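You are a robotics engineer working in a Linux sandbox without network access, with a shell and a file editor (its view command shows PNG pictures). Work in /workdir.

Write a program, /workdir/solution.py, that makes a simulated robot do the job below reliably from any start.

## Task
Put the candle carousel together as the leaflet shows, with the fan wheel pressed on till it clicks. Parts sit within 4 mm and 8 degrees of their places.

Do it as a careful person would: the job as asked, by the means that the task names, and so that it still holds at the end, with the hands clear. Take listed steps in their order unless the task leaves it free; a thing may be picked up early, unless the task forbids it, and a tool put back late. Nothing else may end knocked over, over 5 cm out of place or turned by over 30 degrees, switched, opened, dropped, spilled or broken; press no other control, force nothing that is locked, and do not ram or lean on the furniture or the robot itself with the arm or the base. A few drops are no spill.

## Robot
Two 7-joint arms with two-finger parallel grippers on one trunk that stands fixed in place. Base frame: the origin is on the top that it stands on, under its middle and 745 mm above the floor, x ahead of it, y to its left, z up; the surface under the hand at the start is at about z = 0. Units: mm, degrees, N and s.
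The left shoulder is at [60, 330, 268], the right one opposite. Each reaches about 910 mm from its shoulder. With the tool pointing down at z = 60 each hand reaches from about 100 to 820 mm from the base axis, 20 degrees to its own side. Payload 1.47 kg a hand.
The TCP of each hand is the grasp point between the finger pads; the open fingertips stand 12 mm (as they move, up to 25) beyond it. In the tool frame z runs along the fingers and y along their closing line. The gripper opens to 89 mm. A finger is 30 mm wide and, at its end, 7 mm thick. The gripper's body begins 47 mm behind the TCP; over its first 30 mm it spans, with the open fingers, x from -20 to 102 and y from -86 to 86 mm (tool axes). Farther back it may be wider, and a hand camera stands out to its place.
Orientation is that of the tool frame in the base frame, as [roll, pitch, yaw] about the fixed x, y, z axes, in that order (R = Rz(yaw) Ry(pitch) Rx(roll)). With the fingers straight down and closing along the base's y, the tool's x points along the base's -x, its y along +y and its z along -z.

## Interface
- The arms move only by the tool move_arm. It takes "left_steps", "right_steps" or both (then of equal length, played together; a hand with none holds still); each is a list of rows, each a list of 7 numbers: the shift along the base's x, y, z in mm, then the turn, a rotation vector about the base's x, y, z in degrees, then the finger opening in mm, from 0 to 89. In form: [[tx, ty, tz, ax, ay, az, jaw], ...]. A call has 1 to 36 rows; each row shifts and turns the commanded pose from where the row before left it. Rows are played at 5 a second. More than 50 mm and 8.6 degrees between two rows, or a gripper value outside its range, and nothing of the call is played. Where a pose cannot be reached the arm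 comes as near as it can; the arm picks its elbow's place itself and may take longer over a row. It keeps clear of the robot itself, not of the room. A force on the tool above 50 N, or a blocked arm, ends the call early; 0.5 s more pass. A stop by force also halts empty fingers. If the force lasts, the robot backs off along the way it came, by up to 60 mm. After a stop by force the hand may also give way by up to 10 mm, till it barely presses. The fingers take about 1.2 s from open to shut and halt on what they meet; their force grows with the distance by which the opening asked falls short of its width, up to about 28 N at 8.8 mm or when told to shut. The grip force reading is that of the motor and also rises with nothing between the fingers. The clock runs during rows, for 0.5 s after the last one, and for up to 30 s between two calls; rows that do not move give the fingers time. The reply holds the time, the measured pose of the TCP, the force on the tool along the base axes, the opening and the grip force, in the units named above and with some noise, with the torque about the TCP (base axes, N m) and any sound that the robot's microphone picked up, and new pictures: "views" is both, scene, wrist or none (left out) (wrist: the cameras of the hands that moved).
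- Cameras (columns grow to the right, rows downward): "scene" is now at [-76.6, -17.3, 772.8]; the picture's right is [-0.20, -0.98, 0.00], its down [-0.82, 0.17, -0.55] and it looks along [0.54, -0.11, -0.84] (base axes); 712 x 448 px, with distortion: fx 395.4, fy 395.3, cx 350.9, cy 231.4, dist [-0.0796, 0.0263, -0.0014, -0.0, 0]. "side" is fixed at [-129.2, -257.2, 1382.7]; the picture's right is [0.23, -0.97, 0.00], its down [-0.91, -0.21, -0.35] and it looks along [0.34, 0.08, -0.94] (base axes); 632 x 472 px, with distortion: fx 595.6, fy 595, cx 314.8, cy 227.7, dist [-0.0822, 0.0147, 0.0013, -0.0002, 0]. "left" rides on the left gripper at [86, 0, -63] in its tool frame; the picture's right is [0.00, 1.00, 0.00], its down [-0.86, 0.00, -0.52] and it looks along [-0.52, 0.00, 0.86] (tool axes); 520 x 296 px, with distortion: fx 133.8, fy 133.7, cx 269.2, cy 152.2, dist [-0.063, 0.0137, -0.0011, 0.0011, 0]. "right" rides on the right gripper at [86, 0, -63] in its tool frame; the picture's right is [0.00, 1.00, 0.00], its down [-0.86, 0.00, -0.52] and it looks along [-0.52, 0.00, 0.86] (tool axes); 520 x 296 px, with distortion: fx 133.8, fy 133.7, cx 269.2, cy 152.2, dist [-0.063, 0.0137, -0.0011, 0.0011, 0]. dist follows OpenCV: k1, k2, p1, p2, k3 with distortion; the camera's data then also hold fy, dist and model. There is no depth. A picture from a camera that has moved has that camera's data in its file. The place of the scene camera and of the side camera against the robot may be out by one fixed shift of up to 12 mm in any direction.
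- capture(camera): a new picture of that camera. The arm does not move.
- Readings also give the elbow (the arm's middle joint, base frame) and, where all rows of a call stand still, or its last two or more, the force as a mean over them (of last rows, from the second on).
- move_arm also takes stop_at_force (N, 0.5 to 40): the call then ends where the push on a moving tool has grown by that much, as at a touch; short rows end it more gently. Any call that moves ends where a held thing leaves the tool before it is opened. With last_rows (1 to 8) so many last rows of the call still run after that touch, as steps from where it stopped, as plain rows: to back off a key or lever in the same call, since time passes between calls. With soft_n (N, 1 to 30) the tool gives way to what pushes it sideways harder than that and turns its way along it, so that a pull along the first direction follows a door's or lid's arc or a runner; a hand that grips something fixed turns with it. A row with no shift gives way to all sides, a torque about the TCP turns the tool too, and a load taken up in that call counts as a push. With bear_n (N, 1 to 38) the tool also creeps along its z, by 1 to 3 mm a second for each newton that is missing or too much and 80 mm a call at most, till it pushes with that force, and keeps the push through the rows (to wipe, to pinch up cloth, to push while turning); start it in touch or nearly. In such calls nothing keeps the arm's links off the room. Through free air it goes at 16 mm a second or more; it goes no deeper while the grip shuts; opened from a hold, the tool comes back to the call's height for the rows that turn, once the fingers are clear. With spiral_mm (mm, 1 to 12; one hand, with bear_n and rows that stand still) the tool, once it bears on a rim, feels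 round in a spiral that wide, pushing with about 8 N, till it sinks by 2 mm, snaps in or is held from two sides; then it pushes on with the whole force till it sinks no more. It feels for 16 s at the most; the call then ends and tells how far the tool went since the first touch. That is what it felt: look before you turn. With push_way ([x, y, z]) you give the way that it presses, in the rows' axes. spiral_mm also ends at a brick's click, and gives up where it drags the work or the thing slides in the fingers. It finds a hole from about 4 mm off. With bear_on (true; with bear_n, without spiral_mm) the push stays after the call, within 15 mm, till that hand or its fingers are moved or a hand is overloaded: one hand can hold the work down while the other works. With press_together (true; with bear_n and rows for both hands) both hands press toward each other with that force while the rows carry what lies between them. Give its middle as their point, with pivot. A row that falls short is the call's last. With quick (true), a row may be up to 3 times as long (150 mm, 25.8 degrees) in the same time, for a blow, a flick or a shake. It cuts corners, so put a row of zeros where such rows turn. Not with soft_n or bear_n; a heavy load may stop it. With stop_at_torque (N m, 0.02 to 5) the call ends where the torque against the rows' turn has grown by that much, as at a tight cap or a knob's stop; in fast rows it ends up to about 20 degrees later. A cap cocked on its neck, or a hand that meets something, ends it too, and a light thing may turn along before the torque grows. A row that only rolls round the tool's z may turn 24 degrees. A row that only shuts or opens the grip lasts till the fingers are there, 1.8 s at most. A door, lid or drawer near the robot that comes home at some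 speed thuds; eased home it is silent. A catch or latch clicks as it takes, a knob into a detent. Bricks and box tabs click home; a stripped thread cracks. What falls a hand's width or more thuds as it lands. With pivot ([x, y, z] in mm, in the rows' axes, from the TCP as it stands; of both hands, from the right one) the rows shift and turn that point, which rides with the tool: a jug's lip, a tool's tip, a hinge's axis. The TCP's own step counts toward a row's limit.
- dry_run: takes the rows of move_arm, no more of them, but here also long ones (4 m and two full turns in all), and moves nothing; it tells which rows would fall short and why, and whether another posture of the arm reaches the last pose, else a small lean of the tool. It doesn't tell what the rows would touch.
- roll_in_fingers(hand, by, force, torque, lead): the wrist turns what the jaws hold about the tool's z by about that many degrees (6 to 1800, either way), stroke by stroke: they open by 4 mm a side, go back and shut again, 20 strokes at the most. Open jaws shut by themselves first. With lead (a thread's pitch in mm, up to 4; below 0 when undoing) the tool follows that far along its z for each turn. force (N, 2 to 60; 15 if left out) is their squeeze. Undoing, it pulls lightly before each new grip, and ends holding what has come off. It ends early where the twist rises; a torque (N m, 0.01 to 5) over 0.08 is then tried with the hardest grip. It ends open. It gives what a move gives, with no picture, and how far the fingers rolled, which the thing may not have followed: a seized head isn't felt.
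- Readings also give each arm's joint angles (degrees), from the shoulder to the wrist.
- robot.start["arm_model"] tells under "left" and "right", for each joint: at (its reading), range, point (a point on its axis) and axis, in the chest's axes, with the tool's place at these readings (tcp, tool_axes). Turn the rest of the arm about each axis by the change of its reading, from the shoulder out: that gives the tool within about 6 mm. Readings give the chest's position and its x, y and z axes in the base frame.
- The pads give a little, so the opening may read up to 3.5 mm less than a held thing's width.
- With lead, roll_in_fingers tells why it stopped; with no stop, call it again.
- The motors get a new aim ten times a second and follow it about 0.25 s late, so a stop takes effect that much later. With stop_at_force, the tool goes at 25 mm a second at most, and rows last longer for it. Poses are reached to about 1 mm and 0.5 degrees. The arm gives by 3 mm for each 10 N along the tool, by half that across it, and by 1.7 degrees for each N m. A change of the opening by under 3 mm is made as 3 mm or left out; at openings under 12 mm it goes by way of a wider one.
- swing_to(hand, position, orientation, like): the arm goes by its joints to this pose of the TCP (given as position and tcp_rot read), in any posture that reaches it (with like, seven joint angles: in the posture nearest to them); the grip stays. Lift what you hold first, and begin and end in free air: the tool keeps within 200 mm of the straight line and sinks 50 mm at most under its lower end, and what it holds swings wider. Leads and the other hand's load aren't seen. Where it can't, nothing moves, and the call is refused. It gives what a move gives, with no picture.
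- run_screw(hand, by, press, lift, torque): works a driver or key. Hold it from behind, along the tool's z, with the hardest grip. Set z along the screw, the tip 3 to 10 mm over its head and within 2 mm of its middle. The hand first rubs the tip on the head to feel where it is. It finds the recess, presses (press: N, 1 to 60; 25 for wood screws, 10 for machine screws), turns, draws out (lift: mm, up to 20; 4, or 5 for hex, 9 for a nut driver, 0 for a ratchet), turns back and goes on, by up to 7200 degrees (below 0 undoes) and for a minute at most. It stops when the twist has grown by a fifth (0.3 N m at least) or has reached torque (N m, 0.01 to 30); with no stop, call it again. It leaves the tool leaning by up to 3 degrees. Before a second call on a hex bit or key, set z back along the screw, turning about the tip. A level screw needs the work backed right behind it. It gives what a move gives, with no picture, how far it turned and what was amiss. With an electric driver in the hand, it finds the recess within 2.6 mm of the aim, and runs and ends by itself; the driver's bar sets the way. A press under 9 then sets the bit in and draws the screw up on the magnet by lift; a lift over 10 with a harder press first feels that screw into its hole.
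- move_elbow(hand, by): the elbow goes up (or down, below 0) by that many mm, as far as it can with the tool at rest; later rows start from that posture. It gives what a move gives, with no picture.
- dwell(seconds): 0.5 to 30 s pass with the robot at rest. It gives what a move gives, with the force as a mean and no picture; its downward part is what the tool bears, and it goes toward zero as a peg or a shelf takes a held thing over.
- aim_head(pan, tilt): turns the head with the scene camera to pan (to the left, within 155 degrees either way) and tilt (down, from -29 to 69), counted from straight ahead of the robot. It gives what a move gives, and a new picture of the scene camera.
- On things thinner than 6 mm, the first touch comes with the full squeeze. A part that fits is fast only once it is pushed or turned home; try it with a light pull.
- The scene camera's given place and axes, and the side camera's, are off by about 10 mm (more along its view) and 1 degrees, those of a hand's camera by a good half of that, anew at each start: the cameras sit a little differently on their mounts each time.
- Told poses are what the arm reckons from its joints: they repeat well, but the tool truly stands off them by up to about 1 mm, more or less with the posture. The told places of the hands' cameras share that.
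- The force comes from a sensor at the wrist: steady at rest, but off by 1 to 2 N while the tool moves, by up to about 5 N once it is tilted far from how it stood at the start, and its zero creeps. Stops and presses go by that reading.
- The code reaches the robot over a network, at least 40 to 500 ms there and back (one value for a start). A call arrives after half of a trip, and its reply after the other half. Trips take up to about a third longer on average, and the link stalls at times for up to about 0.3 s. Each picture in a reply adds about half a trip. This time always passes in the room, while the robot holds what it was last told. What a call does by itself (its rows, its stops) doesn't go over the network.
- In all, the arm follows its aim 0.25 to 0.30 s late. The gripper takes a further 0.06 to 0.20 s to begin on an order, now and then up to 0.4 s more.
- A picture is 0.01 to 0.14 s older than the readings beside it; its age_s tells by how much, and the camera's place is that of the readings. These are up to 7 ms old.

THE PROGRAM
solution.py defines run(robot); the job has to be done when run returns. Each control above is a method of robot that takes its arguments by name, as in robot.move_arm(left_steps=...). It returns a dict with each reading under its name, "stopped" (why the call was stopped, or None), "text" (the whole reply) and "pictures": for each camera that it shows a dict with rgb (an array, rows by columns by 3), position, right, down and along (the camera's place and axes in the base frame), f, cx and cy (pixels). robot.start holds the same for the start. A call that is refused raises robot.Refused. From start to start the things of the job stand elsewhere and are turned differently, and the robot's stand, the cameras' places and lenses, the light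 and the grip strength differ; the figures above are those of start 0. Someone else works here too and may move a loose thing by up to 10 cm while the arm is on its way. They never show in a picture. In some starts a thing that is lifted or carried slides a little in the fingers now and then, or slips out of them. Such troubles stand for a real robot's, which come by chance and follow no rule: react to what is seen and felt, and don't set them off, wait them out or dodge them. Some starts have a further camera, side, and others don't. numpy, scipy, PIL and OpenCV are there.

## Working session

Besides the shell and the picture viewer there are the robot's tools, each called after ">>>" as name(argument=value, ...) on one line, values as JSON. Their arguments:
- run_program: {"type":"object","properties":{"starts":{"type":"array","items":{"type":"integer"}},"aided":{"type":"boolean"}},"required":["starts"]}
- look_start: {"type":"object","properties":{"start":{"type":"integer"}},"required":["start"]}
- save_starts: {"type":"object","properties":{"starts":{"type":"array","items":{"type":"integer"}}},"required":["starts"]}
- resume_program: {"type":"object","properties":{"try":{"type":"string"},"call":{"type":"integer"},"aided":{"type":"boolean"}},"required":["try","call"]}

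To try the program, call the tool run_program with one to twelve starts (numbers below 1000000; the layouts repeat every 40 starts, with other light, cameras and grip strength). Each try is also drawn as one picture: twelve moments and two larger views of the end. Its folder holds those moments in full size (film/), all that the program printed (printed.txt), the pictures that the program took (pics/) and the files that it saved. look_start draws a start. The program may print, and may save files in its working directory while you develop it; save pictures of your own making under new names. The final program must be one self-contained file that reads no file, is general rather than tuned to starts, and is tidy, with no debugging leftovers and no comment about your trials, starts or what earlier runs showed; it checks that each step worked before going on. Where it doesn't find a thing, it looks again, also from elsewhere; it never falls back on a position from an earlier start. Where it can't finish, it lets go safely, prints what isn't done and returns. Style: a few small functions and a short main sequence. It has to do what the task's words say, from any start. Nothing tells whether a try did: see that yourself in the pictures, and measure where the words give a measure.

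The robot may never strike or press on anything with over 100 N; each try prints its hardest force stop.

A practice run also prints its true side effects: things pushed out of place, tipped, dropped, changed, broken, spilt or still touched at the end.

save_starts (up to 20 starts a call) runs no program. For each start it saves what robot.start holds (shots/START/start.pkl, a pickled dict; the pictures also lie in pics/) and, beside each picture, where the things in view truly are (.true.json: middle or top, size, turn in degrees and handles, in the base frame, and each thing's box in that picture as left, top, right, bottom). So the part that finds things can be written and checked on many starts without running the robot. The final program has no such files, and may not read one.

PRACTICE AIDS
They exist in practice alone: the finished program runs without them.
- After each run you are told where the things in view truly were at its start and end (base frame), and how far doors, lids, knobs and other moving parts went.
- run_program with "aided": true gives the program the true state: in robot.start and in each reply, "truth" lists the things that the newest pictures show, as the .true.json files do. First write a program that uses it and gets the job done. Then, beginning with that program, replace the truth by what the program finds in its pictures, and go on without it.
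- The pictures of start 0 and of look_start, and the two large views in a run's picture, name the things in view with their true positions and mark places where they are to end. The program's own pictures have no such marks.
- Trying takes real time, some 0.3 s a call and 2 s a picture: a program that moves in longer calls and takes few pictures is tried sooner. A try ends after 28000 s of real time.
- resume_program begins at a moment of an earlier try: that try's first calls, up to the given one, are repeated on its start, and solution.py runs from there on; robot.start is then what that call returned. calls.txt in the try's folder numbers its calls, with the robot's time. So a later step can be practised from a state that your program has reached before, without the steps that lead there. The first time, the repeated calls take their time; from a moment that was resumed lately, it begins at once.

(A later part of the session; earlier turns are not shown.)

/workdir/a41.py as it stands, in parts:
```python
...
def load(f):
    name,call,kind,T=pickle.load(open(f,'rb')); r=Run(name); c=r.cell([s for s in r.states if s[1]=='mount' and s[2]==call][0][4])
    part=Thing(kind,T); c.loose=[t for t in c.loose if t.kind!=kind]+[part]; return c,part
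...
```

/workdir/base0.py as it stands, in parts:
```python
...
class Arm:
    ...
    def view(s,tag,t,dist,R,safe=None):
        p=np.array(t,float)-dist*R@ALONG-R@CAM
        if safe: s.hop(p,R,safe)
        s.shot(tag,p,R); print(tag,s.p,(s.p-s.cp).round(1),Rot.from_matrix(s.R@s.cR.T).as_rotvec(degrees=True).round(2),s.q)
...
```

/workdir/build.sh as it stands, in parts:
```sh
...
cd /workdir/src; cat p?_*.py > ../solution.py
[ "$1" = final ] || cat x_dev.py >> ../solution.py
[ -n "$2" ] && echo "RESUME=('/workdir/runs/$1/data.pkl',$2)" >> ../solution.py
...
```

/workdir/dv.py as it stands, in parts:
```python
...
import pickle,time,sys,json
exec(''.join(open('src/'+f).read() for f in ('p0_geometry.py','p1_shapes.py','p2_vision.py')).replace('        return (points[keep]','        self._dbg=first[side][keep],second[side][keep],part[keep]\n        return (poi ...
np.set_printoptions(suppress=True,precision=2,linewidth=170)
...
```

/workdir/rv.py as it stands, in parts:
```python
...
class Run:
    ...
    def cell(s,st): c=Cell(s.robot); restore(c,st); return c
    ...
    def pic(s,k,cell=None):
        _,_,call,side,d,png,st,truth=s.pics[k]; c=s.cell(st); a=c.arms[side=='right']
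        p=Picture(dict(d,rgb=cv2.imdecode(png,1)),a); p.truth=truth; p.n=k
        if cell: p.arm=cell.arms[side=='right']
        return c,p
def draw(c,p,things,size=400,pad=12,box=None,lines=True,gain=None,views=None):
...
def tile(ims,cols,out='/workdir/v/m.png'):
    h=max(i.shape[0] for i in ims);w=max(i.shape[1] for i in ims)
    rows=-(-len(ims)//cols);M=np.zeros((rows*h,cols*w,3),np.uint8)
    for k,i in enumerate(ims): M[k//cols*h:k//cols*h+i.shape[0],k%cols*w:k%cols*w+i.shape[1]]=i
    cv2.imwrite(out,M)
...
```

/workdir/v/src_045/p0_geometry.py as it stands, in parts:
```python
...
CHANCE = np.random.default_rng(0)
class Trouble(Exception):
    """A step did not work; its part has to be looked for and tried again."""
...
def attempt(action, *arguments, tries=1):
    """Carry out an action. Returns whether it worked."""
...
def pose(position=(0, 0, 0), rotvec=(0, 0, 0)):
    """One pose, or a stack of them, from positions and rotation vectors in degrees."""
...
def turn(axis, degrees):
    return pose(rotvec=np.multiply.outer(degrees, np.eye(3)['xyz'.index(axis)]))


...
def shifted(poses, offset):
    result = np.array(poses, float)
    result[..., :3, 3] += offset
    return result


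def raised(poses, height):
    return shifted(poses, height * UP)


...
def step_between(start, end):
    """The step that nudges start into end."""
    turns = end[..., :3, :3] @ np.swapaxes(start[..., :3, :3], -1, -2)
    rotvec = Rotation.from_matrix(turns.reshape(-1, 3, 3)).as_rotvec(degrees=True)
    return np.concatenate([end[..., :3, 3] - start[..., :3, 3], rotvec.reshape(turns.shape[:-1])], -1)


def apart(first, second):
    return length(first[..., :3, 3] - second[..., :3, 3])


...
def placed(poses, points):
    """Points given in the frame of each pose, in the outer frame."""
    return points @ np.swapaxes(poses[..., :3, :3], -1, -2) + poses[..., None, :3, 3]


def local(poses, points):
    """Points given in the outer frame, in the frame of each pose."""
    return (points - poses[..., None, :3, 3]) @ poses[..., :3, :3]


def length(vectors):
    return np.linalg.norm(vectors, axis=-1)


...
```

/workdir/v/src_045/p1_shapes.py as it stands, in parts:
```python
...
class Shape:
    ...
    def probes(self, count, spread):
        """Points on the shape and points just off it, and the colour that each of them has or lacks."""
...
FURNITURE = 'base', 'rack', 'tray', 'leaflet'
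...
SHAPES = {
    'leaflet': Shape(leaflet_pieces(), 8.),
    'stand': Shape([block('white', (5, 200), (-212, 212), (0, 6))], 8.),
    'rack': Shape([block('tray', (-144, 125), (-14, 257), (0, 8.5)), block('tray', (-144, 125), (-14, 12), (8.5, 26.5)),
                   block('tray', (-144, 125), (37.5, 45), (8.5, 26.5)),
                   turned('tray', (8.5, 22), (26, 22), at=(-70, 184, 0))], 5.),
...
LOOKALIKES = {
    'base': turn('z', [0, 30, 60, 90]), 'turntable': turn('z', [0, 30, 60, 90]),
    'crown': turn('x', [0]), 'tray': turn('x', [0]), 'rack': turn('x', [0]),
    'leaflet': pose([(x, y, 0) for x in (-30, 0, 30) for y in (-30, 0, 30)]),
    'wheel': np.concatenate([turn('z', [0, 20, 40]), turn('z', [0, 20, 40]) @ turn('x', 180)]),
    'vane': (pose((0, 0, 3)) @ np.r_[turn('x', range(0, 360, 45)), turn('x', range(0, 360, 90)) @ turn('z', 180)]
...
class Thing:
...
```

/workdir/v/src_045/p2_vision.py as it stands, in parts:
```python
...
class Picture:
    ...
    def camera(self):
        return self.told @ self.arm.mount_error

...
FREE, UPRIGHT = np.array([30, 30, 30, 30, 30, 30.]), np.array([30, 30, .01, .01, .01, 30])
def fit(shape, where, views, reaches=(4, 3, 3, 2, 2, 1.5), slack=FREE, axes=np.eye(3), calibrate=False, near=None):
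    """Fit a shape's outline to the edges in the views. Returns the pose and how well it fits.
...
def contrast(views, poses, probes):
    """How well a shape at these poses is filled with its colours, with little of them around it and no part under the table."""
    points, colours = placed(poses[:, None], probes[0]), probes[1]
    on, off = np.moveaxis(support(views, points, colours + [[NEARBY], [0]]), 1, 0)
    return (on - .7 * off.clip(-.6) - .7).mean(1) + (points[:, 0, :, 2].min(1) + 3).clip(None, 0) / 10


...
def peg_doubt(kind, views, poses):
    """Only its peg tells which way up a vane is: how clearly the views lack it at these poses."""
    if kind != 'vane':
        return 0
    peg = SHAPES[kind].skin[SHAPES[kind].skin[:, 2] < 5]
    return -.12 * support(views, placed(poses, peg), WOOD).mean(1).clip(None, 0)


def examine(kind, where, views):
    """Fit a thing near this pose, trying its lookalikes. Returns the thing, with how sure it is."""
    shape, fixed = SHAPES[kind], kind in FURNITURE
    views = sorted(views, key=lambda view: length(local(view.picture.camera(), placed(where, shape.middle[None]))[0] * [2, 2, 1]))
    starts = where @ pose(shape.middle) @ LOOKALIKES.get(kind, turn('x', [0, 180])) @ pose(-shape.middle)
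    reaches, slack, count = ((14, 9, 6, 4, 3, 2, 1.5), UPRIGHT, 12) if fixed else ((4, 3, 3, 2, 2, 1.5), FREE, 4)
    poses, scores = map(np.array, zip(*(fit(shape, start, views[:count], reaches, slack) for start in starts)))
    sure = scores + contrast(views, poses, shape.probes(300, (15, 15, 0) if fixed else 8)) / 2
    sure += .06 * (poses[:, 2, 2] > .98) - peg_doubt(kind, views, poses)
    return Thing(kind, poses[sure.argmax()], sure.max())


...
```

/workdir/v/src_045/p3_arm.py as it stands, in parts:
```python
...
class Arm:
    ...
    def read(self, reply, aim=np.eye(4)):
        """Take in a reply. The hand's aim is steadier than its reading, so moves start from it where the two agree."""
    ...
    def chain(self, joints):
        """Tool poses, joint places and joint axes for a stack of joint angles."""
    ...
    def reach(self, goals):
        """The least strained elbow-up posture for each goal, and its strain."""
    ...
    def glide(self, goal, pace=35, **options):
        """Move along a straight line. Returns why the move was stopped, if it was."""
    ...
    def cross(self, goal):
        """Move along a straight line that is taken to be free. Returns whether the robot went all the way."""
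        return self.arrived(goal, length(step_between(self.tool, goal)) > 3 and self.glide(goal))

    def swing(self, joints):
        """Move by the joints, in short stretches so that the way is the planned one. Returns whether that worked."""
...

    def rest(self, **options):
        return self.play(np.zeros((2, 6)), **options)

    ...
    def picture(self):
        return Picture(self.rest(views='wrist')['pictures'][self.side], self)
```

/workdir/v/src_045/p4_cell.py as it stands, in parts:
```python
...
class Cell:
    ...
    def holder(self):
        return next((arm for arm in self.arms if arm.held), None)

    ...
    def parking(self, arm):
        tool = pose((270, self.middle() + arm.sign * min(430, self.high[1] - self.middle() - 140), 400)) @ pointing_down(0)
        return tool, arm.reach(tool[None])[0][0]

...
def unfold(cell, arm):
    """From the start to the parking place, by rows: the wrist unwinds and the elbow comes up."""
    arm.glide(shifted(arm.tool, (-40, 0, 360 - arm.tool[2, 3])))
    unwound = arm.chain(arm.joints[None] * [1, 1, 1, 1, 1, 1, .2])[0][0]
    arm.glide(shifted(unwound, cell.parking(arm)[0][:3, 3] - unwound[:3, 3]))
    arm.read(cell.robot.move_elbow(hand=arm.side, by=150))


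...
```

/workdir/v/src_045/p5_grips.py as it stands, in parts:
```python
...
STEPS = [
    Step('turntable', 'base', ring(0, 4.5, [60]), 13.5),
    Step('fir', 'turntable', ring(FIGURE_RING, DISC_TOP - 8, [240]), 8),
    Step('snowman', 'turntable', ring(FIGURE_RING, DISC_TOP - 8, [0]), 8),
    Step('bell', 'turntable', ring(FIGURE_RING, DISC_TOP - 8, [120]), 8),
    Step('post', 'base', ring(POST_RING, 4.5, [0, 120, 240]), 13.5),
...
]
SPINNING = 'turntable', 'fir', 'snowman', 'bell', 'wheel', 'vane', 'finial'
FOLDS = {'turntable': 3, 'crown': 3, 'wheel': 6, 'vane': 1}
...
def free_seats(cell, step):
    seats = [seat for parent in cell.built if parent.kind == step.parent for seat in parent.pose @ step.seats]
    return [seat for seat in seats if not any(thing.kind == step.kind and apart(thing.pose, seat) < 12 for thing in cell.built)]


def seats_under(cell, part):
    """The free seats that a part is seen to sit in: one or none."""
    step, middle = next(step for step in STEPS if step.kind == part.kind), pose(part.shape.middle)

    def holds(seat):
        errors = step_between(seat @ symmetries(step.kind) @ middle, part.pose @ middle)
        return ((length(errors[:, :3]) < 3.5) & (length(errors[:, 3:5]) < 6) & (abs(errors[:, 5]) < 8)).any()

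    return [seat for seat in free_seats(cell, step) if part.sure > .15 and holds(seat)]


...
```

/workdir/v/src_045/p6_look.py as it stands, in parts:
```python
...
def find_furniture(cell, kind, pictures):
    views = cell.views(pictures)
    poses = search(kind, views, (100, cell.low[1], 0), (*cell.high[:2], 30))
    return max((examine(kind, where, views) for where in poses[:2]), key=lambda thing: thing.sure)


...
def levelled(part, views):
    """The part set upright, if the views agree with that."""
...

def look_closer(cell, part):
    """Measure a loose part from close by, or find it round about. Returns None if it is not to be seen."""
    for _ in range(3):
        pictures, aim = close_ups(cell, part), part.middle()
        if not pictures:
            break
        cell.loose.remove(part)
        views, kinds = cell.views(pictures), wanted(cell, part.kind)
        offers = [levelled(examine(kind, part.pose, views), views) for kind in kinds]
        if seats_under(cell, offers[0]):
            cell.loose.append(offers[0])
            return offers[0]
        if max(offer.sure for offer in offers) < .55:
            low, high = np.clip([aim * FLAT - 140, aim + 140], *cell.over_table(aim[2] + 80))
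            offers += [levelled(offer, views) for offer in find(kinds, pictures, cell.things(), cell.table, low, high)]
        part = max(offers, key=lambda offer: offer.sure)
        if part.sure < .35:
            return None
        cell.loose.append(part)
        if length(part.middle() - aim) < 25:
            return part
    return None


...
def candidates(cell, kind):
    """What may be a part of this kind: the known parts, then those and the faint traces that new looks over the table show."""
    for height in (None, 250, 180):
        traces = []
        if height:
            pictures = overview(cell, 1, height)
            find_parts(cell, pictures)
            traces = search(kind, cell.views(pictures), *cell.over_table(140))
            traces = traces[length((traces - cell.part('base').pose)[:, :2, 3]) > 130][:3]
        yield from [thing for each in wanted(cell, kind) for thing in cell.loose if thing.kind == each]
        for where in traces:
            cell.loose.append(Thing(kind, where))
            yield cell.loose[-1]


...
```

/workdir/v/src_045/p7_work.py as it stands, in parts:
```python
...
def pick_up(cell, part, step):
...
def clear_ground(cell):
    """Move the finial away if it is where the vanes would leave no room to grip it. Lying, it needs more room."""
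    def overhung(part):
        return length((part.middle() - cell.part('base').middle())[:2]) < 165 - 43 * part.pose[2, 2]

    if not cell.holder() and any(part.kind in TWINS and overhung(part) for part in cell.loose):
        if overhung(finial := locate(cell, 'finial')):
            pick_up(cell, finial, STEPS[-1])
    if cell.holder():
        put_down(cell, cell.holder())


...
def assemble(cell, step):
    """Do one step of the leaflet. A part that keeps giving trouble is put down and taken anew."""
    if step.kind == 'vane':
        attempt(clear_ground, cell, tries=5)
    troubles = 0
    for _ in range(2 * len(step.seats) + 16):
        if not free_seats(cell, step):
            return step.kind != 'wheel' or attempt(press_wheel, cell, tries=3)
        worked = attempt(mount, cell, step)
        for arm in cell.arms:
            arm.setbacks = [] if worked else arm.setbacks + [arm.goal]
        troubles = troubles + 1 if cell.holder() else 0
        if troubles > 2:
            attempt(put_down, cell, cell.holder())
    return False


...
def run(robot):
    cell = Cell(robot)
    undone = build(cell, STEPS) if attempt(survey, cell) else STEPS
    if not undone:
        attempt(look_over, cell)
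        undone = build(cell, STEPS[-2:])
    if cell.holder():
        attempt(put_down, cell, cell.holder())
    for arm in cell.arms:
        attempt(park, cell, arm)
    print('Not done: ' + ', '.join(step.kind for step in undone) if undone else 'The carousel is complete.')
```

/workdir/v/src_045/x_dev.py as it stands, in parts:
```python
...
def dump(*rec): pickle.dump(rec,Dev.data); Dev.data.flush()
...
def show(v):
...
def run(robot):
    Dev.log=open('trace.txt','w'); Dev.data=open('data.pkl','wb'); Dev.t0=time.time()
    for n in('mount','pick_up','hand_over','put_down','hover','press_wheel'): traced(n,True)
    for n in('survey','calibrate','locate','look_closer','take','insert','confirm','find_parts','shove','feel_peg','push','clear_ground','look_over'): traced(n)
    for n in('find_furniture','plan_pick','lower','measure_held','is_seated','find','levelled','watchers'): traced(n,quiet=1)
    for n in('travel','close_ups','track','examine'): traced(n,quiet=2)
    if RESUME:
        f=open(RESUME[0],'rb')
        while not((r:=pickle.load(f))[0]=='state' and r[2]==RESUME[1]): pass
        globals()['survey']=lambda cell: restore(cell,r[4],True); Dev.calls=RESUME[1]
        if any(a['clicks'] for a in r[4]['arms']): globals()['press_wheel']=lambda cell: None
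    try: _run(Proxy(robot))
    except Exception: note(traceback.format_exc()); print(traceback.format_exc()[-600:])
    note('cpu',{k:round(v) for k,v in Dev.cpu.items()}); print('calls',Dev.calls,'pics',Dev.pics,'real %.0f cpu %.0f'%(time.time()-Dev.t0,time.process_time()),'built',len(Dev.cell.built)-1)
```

```bash
cd /workdir; export OMP_NUM_THREADS=1; cat tr.sh; grep -A14 -m1 " confirm" runs/046_start251/trace.txt | cut -c1-150; cat > a53.py <<'E'
import glob,re,collections
# confirm outcomes
cnt=collections.Counter(); bad=[]
for f in sorted(glob.glob('runs/03[6-9]_*/trace.txt')+glob.glob('runs/04*/trace.txt')):
    L=open(f).read().split('\n')
    for i,l in enumerate(L):
        m=re.match(r'\s*(\d+)\s+\d+\s+confirm (\w) ?(\w)? (\w+) ',l)
        if not m: continue
        kind=m.group(4); seq=[x for x in L[i:i+60] if 'is_seated' in x or 'pick_up' in x or ' mount ' in x]
        s=[]
        for x in seq:
            if 'is_seated' in x:
                s.append('T' if x.endswith('True') else 'F')
                if s[-1]=='T': break
            elif 'pick_up' in x: s.append('P'); break
            elif '!!' in x: s.append('!'); break
            else: s.append('m')
        s=''.join(s); cnt[kind,s]+=1
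        if not s.endswith('T'): bad.append((f,m.group(1),kind,s))
for k in sorted(cnt): print(k,cnt[k])
for b in bad: print(b)
E
python a53.py
```

```text
#!/bin/bash
# compact trace
grep -vE "stopped: move_arm stopped in row [0-9]+ \((left|right) hand\): the force on the tool changed|  locate|pick_up|  take |look_closer|is_seated.*False|^ *[0-9]+ +[0-9]+ +-> |  hover|  insert|  confirm|picture [^T]*$" runs/$1/trace.txt | sed -E 's/ +/ /g; s/\[ /[/g; s/plan_pick [a-z]+\[[^]]*\] s[0-9.]+ [a-z]+/plan/; s/lower ([LR]) \[[^]]*\] [0-9.]*/lower/; s/(picture [0-9]+ [LR]) \[[^]]*\]/\1/; s/levelled .*->/seen/; s/find ([a-z ]*).*->/find \1->/; s/watchers ([LR]) [^-]*(-[0-9][^-]*)*->/watchers/; s/is_seated .*-> True/SEATED/; s/ -0\./ 0./g' | cut -c1-150
 102  266   confirm L R turntable turntable[ 295.4 -110.5    4.1   -0.1   -0.3  -60.3] s0.53
 103  267     picture 26 L [ 298.  -110.4  217.7  179.6    0.5  -60. ] 
 104  268     picture 27 R [ 424.3 -187.8  202.  -179.7   45.1  -30.9] 
 104  268     carousel by base [0.4 0.2 0. ]
 104  268     levelled turntable[ 295.4 -109.1    3.     0.1   -0.   -60.1] s0.59 -> turntable[ 295.4 -109.2    3.1    0.    -0.   -60.1] s0.59
 104  268     is_seated turntable[ 295.4 -109.2    3.1    0.    -0.   -60.1] s0.59 -> True
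 104  268 mount fir
 104  268   locate fir
 104  268     look_closer fir[242.8  25.   13.3  77.7 -30.3   5.7] s0.50
 109  271       picture 28 L [239.8  -5.4 103.4 180.   30.1 -11.8] 
 114  274       picture 29 L [ 246.    -3.9  103.5  179.9   30.  -151.8] 
 114  274       levelled fir[243.1  23.9   8.7  66.9 -33.1  12.6] s0.62 -> fir[243.1  23.9   8.7  66.9 -33.1  12.6] s0.62
 114  274      -> fir[243.1  23.9   8.7  66.9 -33.1  12.6] s0.62
 114  274    -> fir[243.1  23.9   8.7  66.9 -33.1  12.6] s0.62
 114  274   is_seated fir[243.1  23.9   8.7  66.9 -33.1  12.6] s0.62 -> False
('bell', 'FmFP') 1
('bell', 'T') 62
('candle', 'FmFP') 3
('candle', 'FmT') 5
('candle', 'T') 178
('candle', 'mFP') 1
('candle', 'mT') 3
('crown', 'T') 62
('finial', 'Fm!') 1
('finial', 'FmFP') 2
('finial', 'FmT') 15
('finial', 'T') 47
('finial', 'mT') 1
('fir', 'T') 39
('fir', 'mT') 23
('post', 'FmT') 11
('post', 'T') 175
('snowman', 'T') 47
('snowman', 'mT') 15
('turntable', 'T') 62
('vane', 'FmT') 8
('vane', 'T') 367
('vane', 'mT') 2
('wheel', 'T') 62
('runs/036_start201/trace.txt', '423', 'candle', 'FmFP')
('runs/036_start201/trace.txt', '456', 'candle', 'mFP')
('runs/037_start212/trace.txt', '205', 'bell', 'FmFP')
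('runs/037_start213/trace.txt', '900', 'finial', 'FmFP')
('runs/043_start233/trace.txt', '402', 'candle', 'FmFP')
('runs/045_start250/trace.txt', '367', 'candle', 'FmFP')
('runs/046_start257/trace.txt', '859', 'finial', 'Fm!')
('runs/046_start257/trace.txt', '1952', 'finial', 'FmFP')
```

```bash
cd /workdir; export OMP_NUM_THREADS=1; cat > a54.py <<'E'
from rv import *
cases=[('036_start201',423,'candle'),('036_start201',456,'candle'),('037_start212',205,'bell'),('037_start213',900,'finial'),('043_start233',402,'candle'),('045_start250',367,'candle'),('046_start257',859,'finial'),('046_start257',1952,'finial')]
ims=[]
for name,call,kind in cases:
    r=Run(name); ks=[k for k,p in r.pics.items() if p[2]>call][:4]
    c,p=r.pic(ks[0]); part=[t for t in c.loose if t.kind==kind]; step=[s for s in STEPS if s.kind==kind][0]
    seats=free_seats(c,step); seat=min(seats,key=lambda s:min(apart(s,t.pose) if 0 else length(s[:3,3]-t.pose[:3,3]) for t in part))
    for k in ks:
        c,p=r.pic(k); ims.append(draw(c,p,[Thing(kind,seat)],180,pad=10))
tile(ims,8)
E
python a54.py
```

```text
(no output)
```

View /workdir/v/m.png

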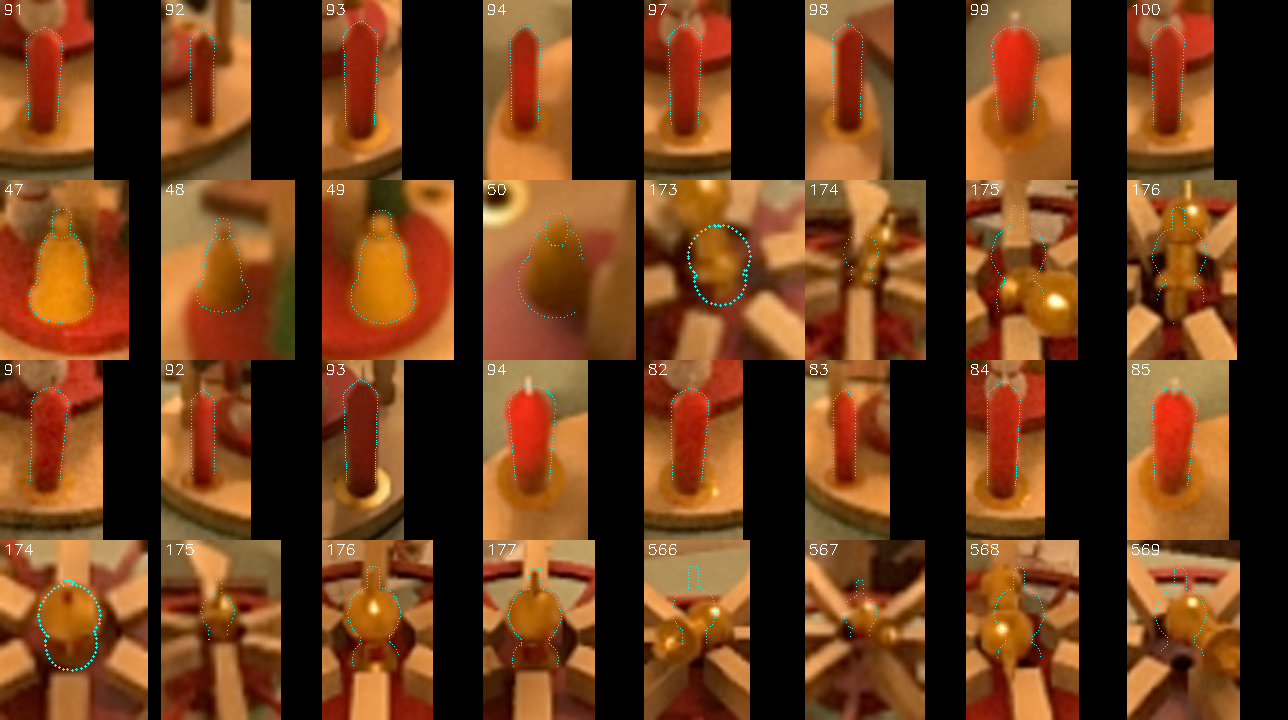

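```bash
cd /workdir; export OMP_NUM_THREADS=1; cat > a55.py <<'E'
from rv import *
import glob,re
def events(name):
    L=open(f'runs/{name}/trace.txt').read().split('\n')
    for i,l in enumerate(L):
        m=re.match(r'\s*(\d+)\s+\d+\s+confirm (\w) ?(\w)? (\w+) ',l)
        if m:
            nxt=[x for x in L[i:i+8] if 'is_seated' in x]
            yield int(m.group(1)),m.group(4),2 if m.group(3) else 1,bool(nxt and nxt[0].endswith('True'))
def sure_at(kind,where,views):
    sh=SHAPES[kind]
    w,s=fit(sh,where,views,(3,2,1.5,1.5),(1,1,.3,.3,.3,.3))
    return s+contrast(views,w[None],sh.probes(300,8))[0]/2+.06-np.mean(peg_doubt(kind,views,w[None])),s,length(step_between(where,w)[:3])
out=[]
for name in sys.argv[2:]:
    r=Run(name)
    for call,kind,n,ok in events(name):
        if ok and kind not in('finial',) and CHANCE.random()<.85: continue
        allk=[k for k,p in r.pics.items() if p[2]>call]
        for tag,ks in [('confirm',allk[:n])]+([] if ok else [('close',allk[n:n+2])]):
            if not ks: continue
            c,p=r.pic(ks[-1]); pics=[r.pic(k,c)[1] for k in ks]; step=[s for s in STEPS if s.kind==kind][0]
            part=[t for t in c.loose if t.kind==kind]; seats=free_seats(c,step)
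            if not part or not seats: continue
            seat,own=min(((s,t) for s in seats for t in part),key=lambda st:length(st[0][:3,3]-st[1].pose[:3,3]))
            views=c.views(pics,own)
            free=levelled(examine(kind,own.pose,views),views)
            a=sure_at(kind,seat,views); b=sure_at(kind,raised(seat,-step.depth),views); d=sure_at(kind,shifted(seat,(5,5,0)),views)
            out.append((name,call,kind,tag,len(ks),ok,free.sure,step_between(seat@pose(free.shape.middle),free.pose@pose(free.shape.middle)),a,b,d))
pickle.dump(out,open(sys.argv[1],'wb'))
E
(python a55.py v/s1.pkl $(ls runs | grep -E '^(046|043)_') 036_start201 037_start212 > v/s1.log 2>&1 &) ; python a55.py v/s2.pkl $(ls runs | grep -E '^(045|041)_') 037_start213 ; sleep 45; cat v/s1.log; ls -la v/s?.pkl
```

```text
-rw-r--r-- 1 agent agent 44012 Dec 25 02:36 v/s1.pkl
-rw-r--r-- 1 agent agent 39533 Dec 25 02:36 v/s2.pkl
```

```bash
cd /workdir; export OMP_NUM_THREADS=1; cat > a56.py <<'E'
import pickle,numpy as np,collections
np.set_printoptions(suppress=True,precision=2,linewidth=170)
o=pickle.load(open('v/s1.pkl','rb'))+pickle.load(open('v/s2.pkl','rb'))
by=collections.defaultdict(list)
for e in o: by[e[2]].append(e)
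P=lambda v:np.percentile(v,[0,10,50,90,100])
for k,v in by.items():
    print(k,len(v),'seat',P([e[8][0] for e in v]),'seat-free',P([e[8][0]-e[6] for e in v]),'\n    low-free',P([e[9][0]-e[6] for e in v]),'side-free',P([e[10][0]-e[6] for e in v]))
for e in o:
    if e[8][0]<.25 or e[8][0]-e[6]<-.1 or (e[3]=='close' and np.linalg.norm(e[7][:3])>3.3): print(*e[:6],'free %.2f'%e[6],np.round(e[7][:5],1),np.array(e[8]))
E
python a56.py
```

```text
fir 39 seat [0.32 0.41 0.49 0.56 0.69] seat-free [-0.19 -0.16 -0.09 -0.01  0.04] 
    low-free [-0.44 -0.41 -0.3  -0.18  0.02] side-free [-1.09 -0.98 -0.88 -0.74 -0.54]
post 33 seat [0.29 0.34 0.42 0.51 0.55] seat-free [-0.04 -0.03  0.    0.03  0.04] 
    low-free [-0.57 -0.53 -0.44 -0.34 -0.31] side-free [-0.63 -0.57 -0.38 -0.28 -0.21]
wheel 9 seat [0.68 0.7  0.74 0.78 0.79] seat-free [-0.03 -0.03 -0.01  0.03  0.04] 
    low-free [-0.96 -0.94 -0.89 -0.82 -0.8 ] side-free [-0.67 -0.64 -0.51 -0.38 -0.31]
finial 59 seat [-0.1   0.26  0.37  0.5   0.57] seat-free [-0.18 -0.1  -0.03  0.01  0.06] 
    low-free [-0.54 -0.45 -0.34 -0.26  0.04] side-free [-0.67 -0.57 -0.42 -0.24  0.06]
candle 40 seat [0.24 0.44 0.59 0.71 0.78] seat-free [-0.37 -0.11 -0.02  0.04  0.1 ] 
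    low-free [-0.93 -0.68 -0.55 -0.44 -0.26] side-free [-1.1  -0.74 -0.56 -0.25  0.  ]
vane 51 seat [0.35 0.48 0.59 0.68 0.86] seat-free [-0.18 -0.08 -0.02  0.01  0.02] 
    low-free [-1.1  -0.73 -0.47 -0.33 -0.28] side-free [-1.02 -0.76 -0.5  -0.14 -0.1 ]
turntable 6 seat [0.49 0.52 0.58 0.64 0.67] seat-free [-0.06 -0.05 -0.01  0.01  0.02] 
    low-free [-0.78 -0.78 -0.72 -0.5  -0.39] side-free [-0.51 -0.48 -0.4  -0.3  -0.28]
crown 7 seat [0.48 0.52 0.55 0.6  0.63] seat-free [-0.04 -0.03  0.    0.04  0.04] 
    low-free [-1.01 -0.99 -0.93 -0.88 -0.81] side-free [-0.57 -0.57 -0.5  -0.46 -0.41]
snowman 27 seat [0.14 0.2  0.29 0.5  0.52] seat-free [-0.09 -0.07 -0.02  0.03  0.05] 
    low-free [-0.52 -0.49 -0.41 -0.33 -0.28] side-free [-0.62 -0.61 -0.45 -0.39 -0.29]
bell 8 seat [0.12 0.44 0.63 0.69 0.69] seat-free [-0.36 -0.14 -0.03  0.02  0.04] 
    low-free [-0.53 -0.49 -0.44 -0.41 -0.41] side-free [-0.78 -0.76 -0.57 -0.44 -0.38]
043_start230 155 fir confirm 1 False free 0.65 [-0.4  1.8 -2.4 -0.  -0. ] [0.52 0.51 0.7 ]
043_start232 150 fir confirm 1 False free 0.59 [-2.   3.3 -4.6 -0.  -0. ] [0.44 0.45 0.4 ]
043_start232 150 fir close 2 False free 0.47 [ 0.3  1.1 -1.8  0.  -0. ] [0.32 0.37 0.69]
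043_start233 402 candle close 2 False free 0.70 [-2.5  2.7 -1.1 -0.  -0. ] [0.52 0.37 2.69]
043_start234 139 fir confirm 1 False free 0.63 [-0.7  3.  -3.9 -0.  -0. ] [0.46 0.5  0.88]
043_start237 226 fir confirm 1 False free 0.59 [-1.8  1.1 -3.1 -0.  -0. ] [0.42 0.46 0.69]
046_start251 178 snowman confirm 1 False free 0.20 [-1.1 -1.9 -2.2 -0.   0. ] [0.14 0.33 0.36]
046_start252 871 finial confirm 2 False free 0.27 [  -0.5    0.8   -3.  -163.4   37.4] [0.18 0.33 0.29]
046_start256 126 fir confirm 1 False free 0.61 [-1.8  2.7 -3.5 -0.  -0. ] [0.48 0.51 0.35]
046_start256 824 finial confirm 2 True free 0.38 [   0.2   -0.6   -3.2 -174.9   36.3] [0.26 0.36 0.2 ]
046_start257 131 fir close 2 False free 0.64 [ 0.5  0.2 -1.7  0.  -0. ] [0.52 0.49 0.42]
046_start257 1952 finial confirm 2 False free -0.04 [ 4.1  4.9  0.   0.  -0. ] [-0.1   0.14  0.19]
046_start257 1952 finial close 2 False free 0.13 [2.7 3.7 0.3 0.  0. ] [-0.04  0.16  0.78]
046_start260 911 finial confirm 2 False free 0.46 [-0.7  0.6  0.8 -4.   7.3] [0.32 0.31 0.38]
046_start262 126 fir confirm 1 False free 0.60 [-2.1  3.6 -4.6 -0.  -0. ] [0.41 0.45 0.39]
036_start201 194 snowman confirm 1 False free 0.25 [ 0.9  0.4 -0.4 -0.   0. ] [0.18 0.34 0.74]
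036_start201 423 candle close 2 False free 0.68 [ 2.2  2.8 -2.5 -0.   0. ] [0.5  0.45 2.23]
036_start201 456 candle close 2 False free 0.77 [ 1.3  1.4 -3.5 -0.   0. ] [0.65 0.48 1.01]
036_start201 491 candle confirm 1 False free 0.25 [-4.4 -7.6 -7.3 -0.8 -0.8] [0.24 0.36 0.25]
037_start212 205 bell close 2 False free 0.48 [-2.1 -3.6  0.8  0.   0. ] [0.12 0.12 0.55]
041_start221 124 fir confirm 1 False free 0.58 [-0.9  2.5 -4.3 -0.  -0. ] [0.45 0.47 0.81]
041_start221 124 fir close 2 False free 0.53 [ 0.6 -0.8 -1.1 -0.  -0. ] [0.41 0.42 0.38]
041_start222 131 fir confirm 1 False free 0.60 [-1.   2.1 -3.8 -0.  -0. ] [0.42 0.47 0.48]
041_start222 578 vane confirm 2 False free 0.67 [-0.1 -4.3 -1.6  0.   0. ] [0.57 0.47 0.51]
041_start222 578 vane close 2 False free 0.76 [-0.9  0.2  1.8 -0.  -0. ] [0.57 0.44 0.74]
041_start223 133 fir confirm 1 False free 0.66 [-1.3  2.7 -4.  -0.  -0. ] [0.56 0.51 0.62]
041_start223 133 fir close 2 False free 0.60 [-0.3  0.8 -1.5 -0.   0. ] [0.48 0.42 0.26]
041_start224 171 snowman confirm 1 False free 0.22 [-0.4  0.8 -0.7 -0.   0. ] [0.24 0.39 0.86]
041_start227 740 vane confirm 2 True free 0.66 [ 0.2 -0.6  1.9 -0.  -0. ] [0.53 0.47 0.4 ]
041_start228 169 snowman confirm 1 False free 0.26 [ 1.4  2.6  0.8 -0.  -0. ] [0.18 0.38 0.61]
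041_start229 602 vane confirm 2 False free 0.50 [ 1.4  1.5  3.4 -0.  -0. ] [0.35 0.32 0.55]
045_start242 184 snowman confirm 1 False free 0.27 [-0.1  0.9 -0.5 -0.  -0. ] [0.2  0.34 0.69]
045_start243 851 finial confirm 2 True free 0.63 [ 0.1  0.1 -0.8 -0.   0. ] [0.52 0.4  0.24]
045_start245 133 fir confirm 1 False free 0.51 [-1.5  2.5 -4.4 -0.  -0. ] [0.4  0.44 0.66]
045_start245 204 snowman confirm 1 False free 0.22 [-0.4  1.5 -0.1  0.  -0. ] [0.23 0.36 0.96]
045_start247 135 fir confirm 1 False free 0.52 [-2.9  4.3 -5.5 -0.  -0. ] [0.4  0.39 0.2 ]
045_start250 367 candle close 2 False free 0.69 [ 1.1  3.4 -2.2 -0.  -0. ] [0.32 0.32 1.23]
045_start250 399 candle close 2 False free 0.69 [ 0.3  0.8 -2.2 -0.  -0. ] [0.59 0.46 0.37]
037_start213 389 candle close 2 False free 0.70 [-0.6  1.3 -2.3 -0.  -0. ] [0.59 0.47 1.12]
037_start213 900 finial confirm 2 False free 0.41 [-4.3 -3.7 -4.7 -9.4  0.7] [0.22 0.2  0.6 ]
037_start213 900 finial close 2 False free 0.10 [  -2.1   -3.8   -1.5 -141.9 -104.6] [-0.02  0.11  0.65]
```

```bash
cd /workdir; export OMP_NUM_THREADS=1; cp -r src v/src_046; python - <<'E'
import re
def sub(f,a,b):
    s=open('src/'+f).read(); assert s.count(a)==1,(f,a,s.count(a)); open('src/'+f,'w').write(s.replace(a,b))
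sub('p2_vision.py','''def examine(kind, where, views):
    """Fit a thing near this pose, trying its lookalikes. Returns the thing, with how sure it is."""
    shape, fixed = SHAPES[kind], kind in FURNITURE
    views = sorted(views, key=lambda view: length(local(view.picture.camera(), placed(where, shape.middle[None]))[0] * [2, 2, 1]))
    starts = where @ pose(shape.middle) @ LOOKALIKES.get(kind, turn('x', [0, 180])) @ pose(-shape.middle)
    reaches, slack, count = ((14, 9, 6, 4, 3, 2, 1.5), UPRIGHT, 12) if fixed else ((4, 3, 3, 2, 2, 1.5), FREE, 4)
    poses, scores = map(np.array, zip(*(fit(shape, start, views[:count], reaches, slack) for start in starts)))
    sure = scores + contrast(views, poses, shape.probes(300, (15, 15, 0) if fixed else 8)) / 2
    sure += .06 * (poses[:, 2, 2] > .98) - peg_doubt(kind, views, poses)
    return Thing(kind, poses[sure.argmax()], sure.max())
''','''def best_fit(kind, starts, views, reaches, slack):
    """The best of the fits from these poses: the thing, with how sure it is."""
    shape, fixed = SHAPES[kind], kind in FURNITURE
    poses, scores = map(np.array, zip(*(fit(shape, start, views[:12 if fixed else 4], reaches, slack) for start in starts)))
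    sure = scores + contrast(views, poses, shape.probes(300, (15, 15, 0) if fixed else 8)) / 2
    sure += .06 * (poses[:, 2, 2] > .98) - peg_doubt(kind, views, poses)
    return Thing(kind, poses[sure.argmax()], sure.max())


def examine(kind, where, views):
    """Fit a thing near this pose, trying its lookalikes and using the nearest views."""
    middle = SHAPES[kind].middle
    views = sorted(views, key=lambda view: length(local(view.picture.camera(), placed(where, middle[None]))[0] * [2, 2, 1]))
    starts = where @ pose(middle) @ LOOKALIKES.get(kind, turn('x', [0, 180])) @ pose(-middle)
    reaches, slack = ((14, 9, 6, 4, 3, 2, 1.5), UPRIGHT) if kind in FURNITURE else ((4, 3, 3, 2, 2, 1.5), FREE)
    return best_fit(kind, starts, views, reaches, slack)
''')
sub('p5_grips.py',"SPINNING = 'turntable'","STEP_OF = {step.kind: step for step in STEPS}\nSPINNING = 'turntable'")
sub('p5_grips.py',"step, middle = next(step for step in STEPS if step.kind == part.kind), pose","step, middle = STEP_OF[part.kind], pose")
sub('p6_look.py','''def look_closer(cell, part):''','''def recognise(cell, kind, where, views):
    """The part that the views show at about this pose. A free seat there is preferred if it fits nearly as well."""
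    part = levelled(examine(kind, where, views), views)
    for seat in free_seats(cell, STEP_OF[kind]):
        if length((seat - where)[:3, 3]) < 12:
            seated = best_fit(kind, [seat], views, (3, 2, 1.5, 1.5), (1, 1, .3, .3, .3, .3))
            if seated.sure > max(.25, part.sure - .1):
                return seated
    return part


def look_closer(cell, part):''')
sub('p6_look.py',"offers = [levelled(examine(kind, part.pose, views), views) for kind in kinds]","offers = [recognise(cell, kind, part.pose, views) for kind in kinds]")
sub('p6_look.py','''    """What may be a part of this kind: the known parts, then those and the faint traces that new looks over the table show."""''','''    """What may be a part of this kind: the known ones, then what new looks show, however faintly, or what sits in a seat."""''')
sub('p6_look.py',"traces = traces[length((traces - cell.part('base').pose)[:, :2, 3]) > 130][:3]","traces = [*free_seats(cell, STEP_OF[kind]), *traces[length((traces - cell.part('base').pose)[:, :2, 3]) > 130][:3]]")
sub('p7_work.py','''    views = cell.views(pictures)
    seen = levelled(examine(part.kind, part.pose, views), views)
''','''    seen = recognise(cell, part.kind, part.pose, cell.views(pictures))
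''')
sub('p7_work.py',"pick_up(cell, finial, STEPS[-1])","pick_up(cell, finial, STEP_OF['finial'])")
sub('p7_work.py','''            return step.kind != 'wheel' or attempt(press_wheel, cell, tries=3)
''','''            break
''')
sub('p7_work.py','''            attempt(put_down, cell, cell.holder())
    return False
''','''            attempt(put_down, cell, cell.holder())
    return not free_seats(cell, step) and (step.kind != 'wheel' or attempt(press_wheel, cell, tries=3))
''')
sub('p4_cell.py','''    """From the start to the parking place, by rows: the wrist unwinds and the elbow comes up."""
    arm.glide(shifted(arm.tool, (-40, 0, 360 - arm.tool[2, 3])))
    unwound = arm.chain(arm.joints[None] * [1, 1, 1, 1, 1, 1, .2])[0][0]
    arm.glide(shifted(unwound, cell.parking(arm)[0][:3, 3] - unwound[:3, 3]))
    arm.read(cell.robot.move_elbow(hand=arm.side, by=150))
''','''    """From the start to the parking place: the wrist unwinds and the elbow comes up. One that sticks out comes up first."""
    if abs(arm.joints[2]) > 85:
        arm.lift_elbow()
        arm.cross(raised(arm.tool, 380 - arm.tool[2, 3]))
        if not arm.swing(arm.reach(arm.tool[None])[0][0]) or abs(arm.joints[2]) > 85:
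            raise Trouble(f'the {arm.side} elbow does not come up')
    arm.cross(shifted(arm.tool, (-40, 0, 360 - arm.tool[2, 3])))
    unwound = arm.chain(arm.joints[None] * [1, 1, 1, 1, 1, 1, .2])[0][0]
    arm.cross(shifted(unwound, cell.parking(arm)[0][:3, 3] - unwound[:3, 3]))
    arm.lift_elbow()
''')
sub('p3_arm.py','''    def rest(self, **options):''','''    def lift_elbow(self):
        self.read(self.robot.move_elbow(hand=self.side, by=200))

    def rest(self, **options):''')
sub('x_dev.py',"'find','levelled','watchers')","'find','levelled','recognise','watchers')")
E
grep -n "def attempt" -A14 src/p0_geometry.py; ./build.sh; grep -h -B1 -A3 "survey" runs/04[356]*/trace.txt | grep -iE "stopped|SHORT|REFUSED" | head -20
```

```text
31:def attempt(action, *arguments, tries=1):
32-    """Carry out an action. Returns whether it worked."""
33-    for _ in range(tries):
34-        try:
35-            action(*arguments)
36-            return True
37-        except Trouble as trouble:
38-            print('Trouble:', trouble)
39-    return False
40-
41-
42-# ---------------------------------------------------------------- geometry
43-
44-def pose(position=(0, 0, 0), rotvec=(0, 0, 0)):
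45-    """One pose, or a stack of them, from positions and rotation vectors in degrees."""
1963 solution.py
   2    2   stopped: move_arm stopped in row 7 (left hand): the arm was blocked (upper arm on something outside); the commanded pose is now the measured one
```

```bash
cd /workdir; for f in runs/03[6-9]_*/trace.txt runs/04*/trace.txt; do awk -v f=$f '$1<=7 && $1>0 && /stopped|SHORT|REFUSED/{print f,$0}' $f; done | cut -c1-200 | head; sed -i 's/if attempt(survey, cell) else STEPS/if attempt(survey, cell, tries=2) else STEPS/' src/p7_work.py; ./build.sh
```

```text
runs/046_start259/trace.txt    2    2   stopped: move_arm stopped in row 7 (left hand): the arm was blocked (upper arm on something outside); the commanded pose is now the measured one
1963 solution.py
```

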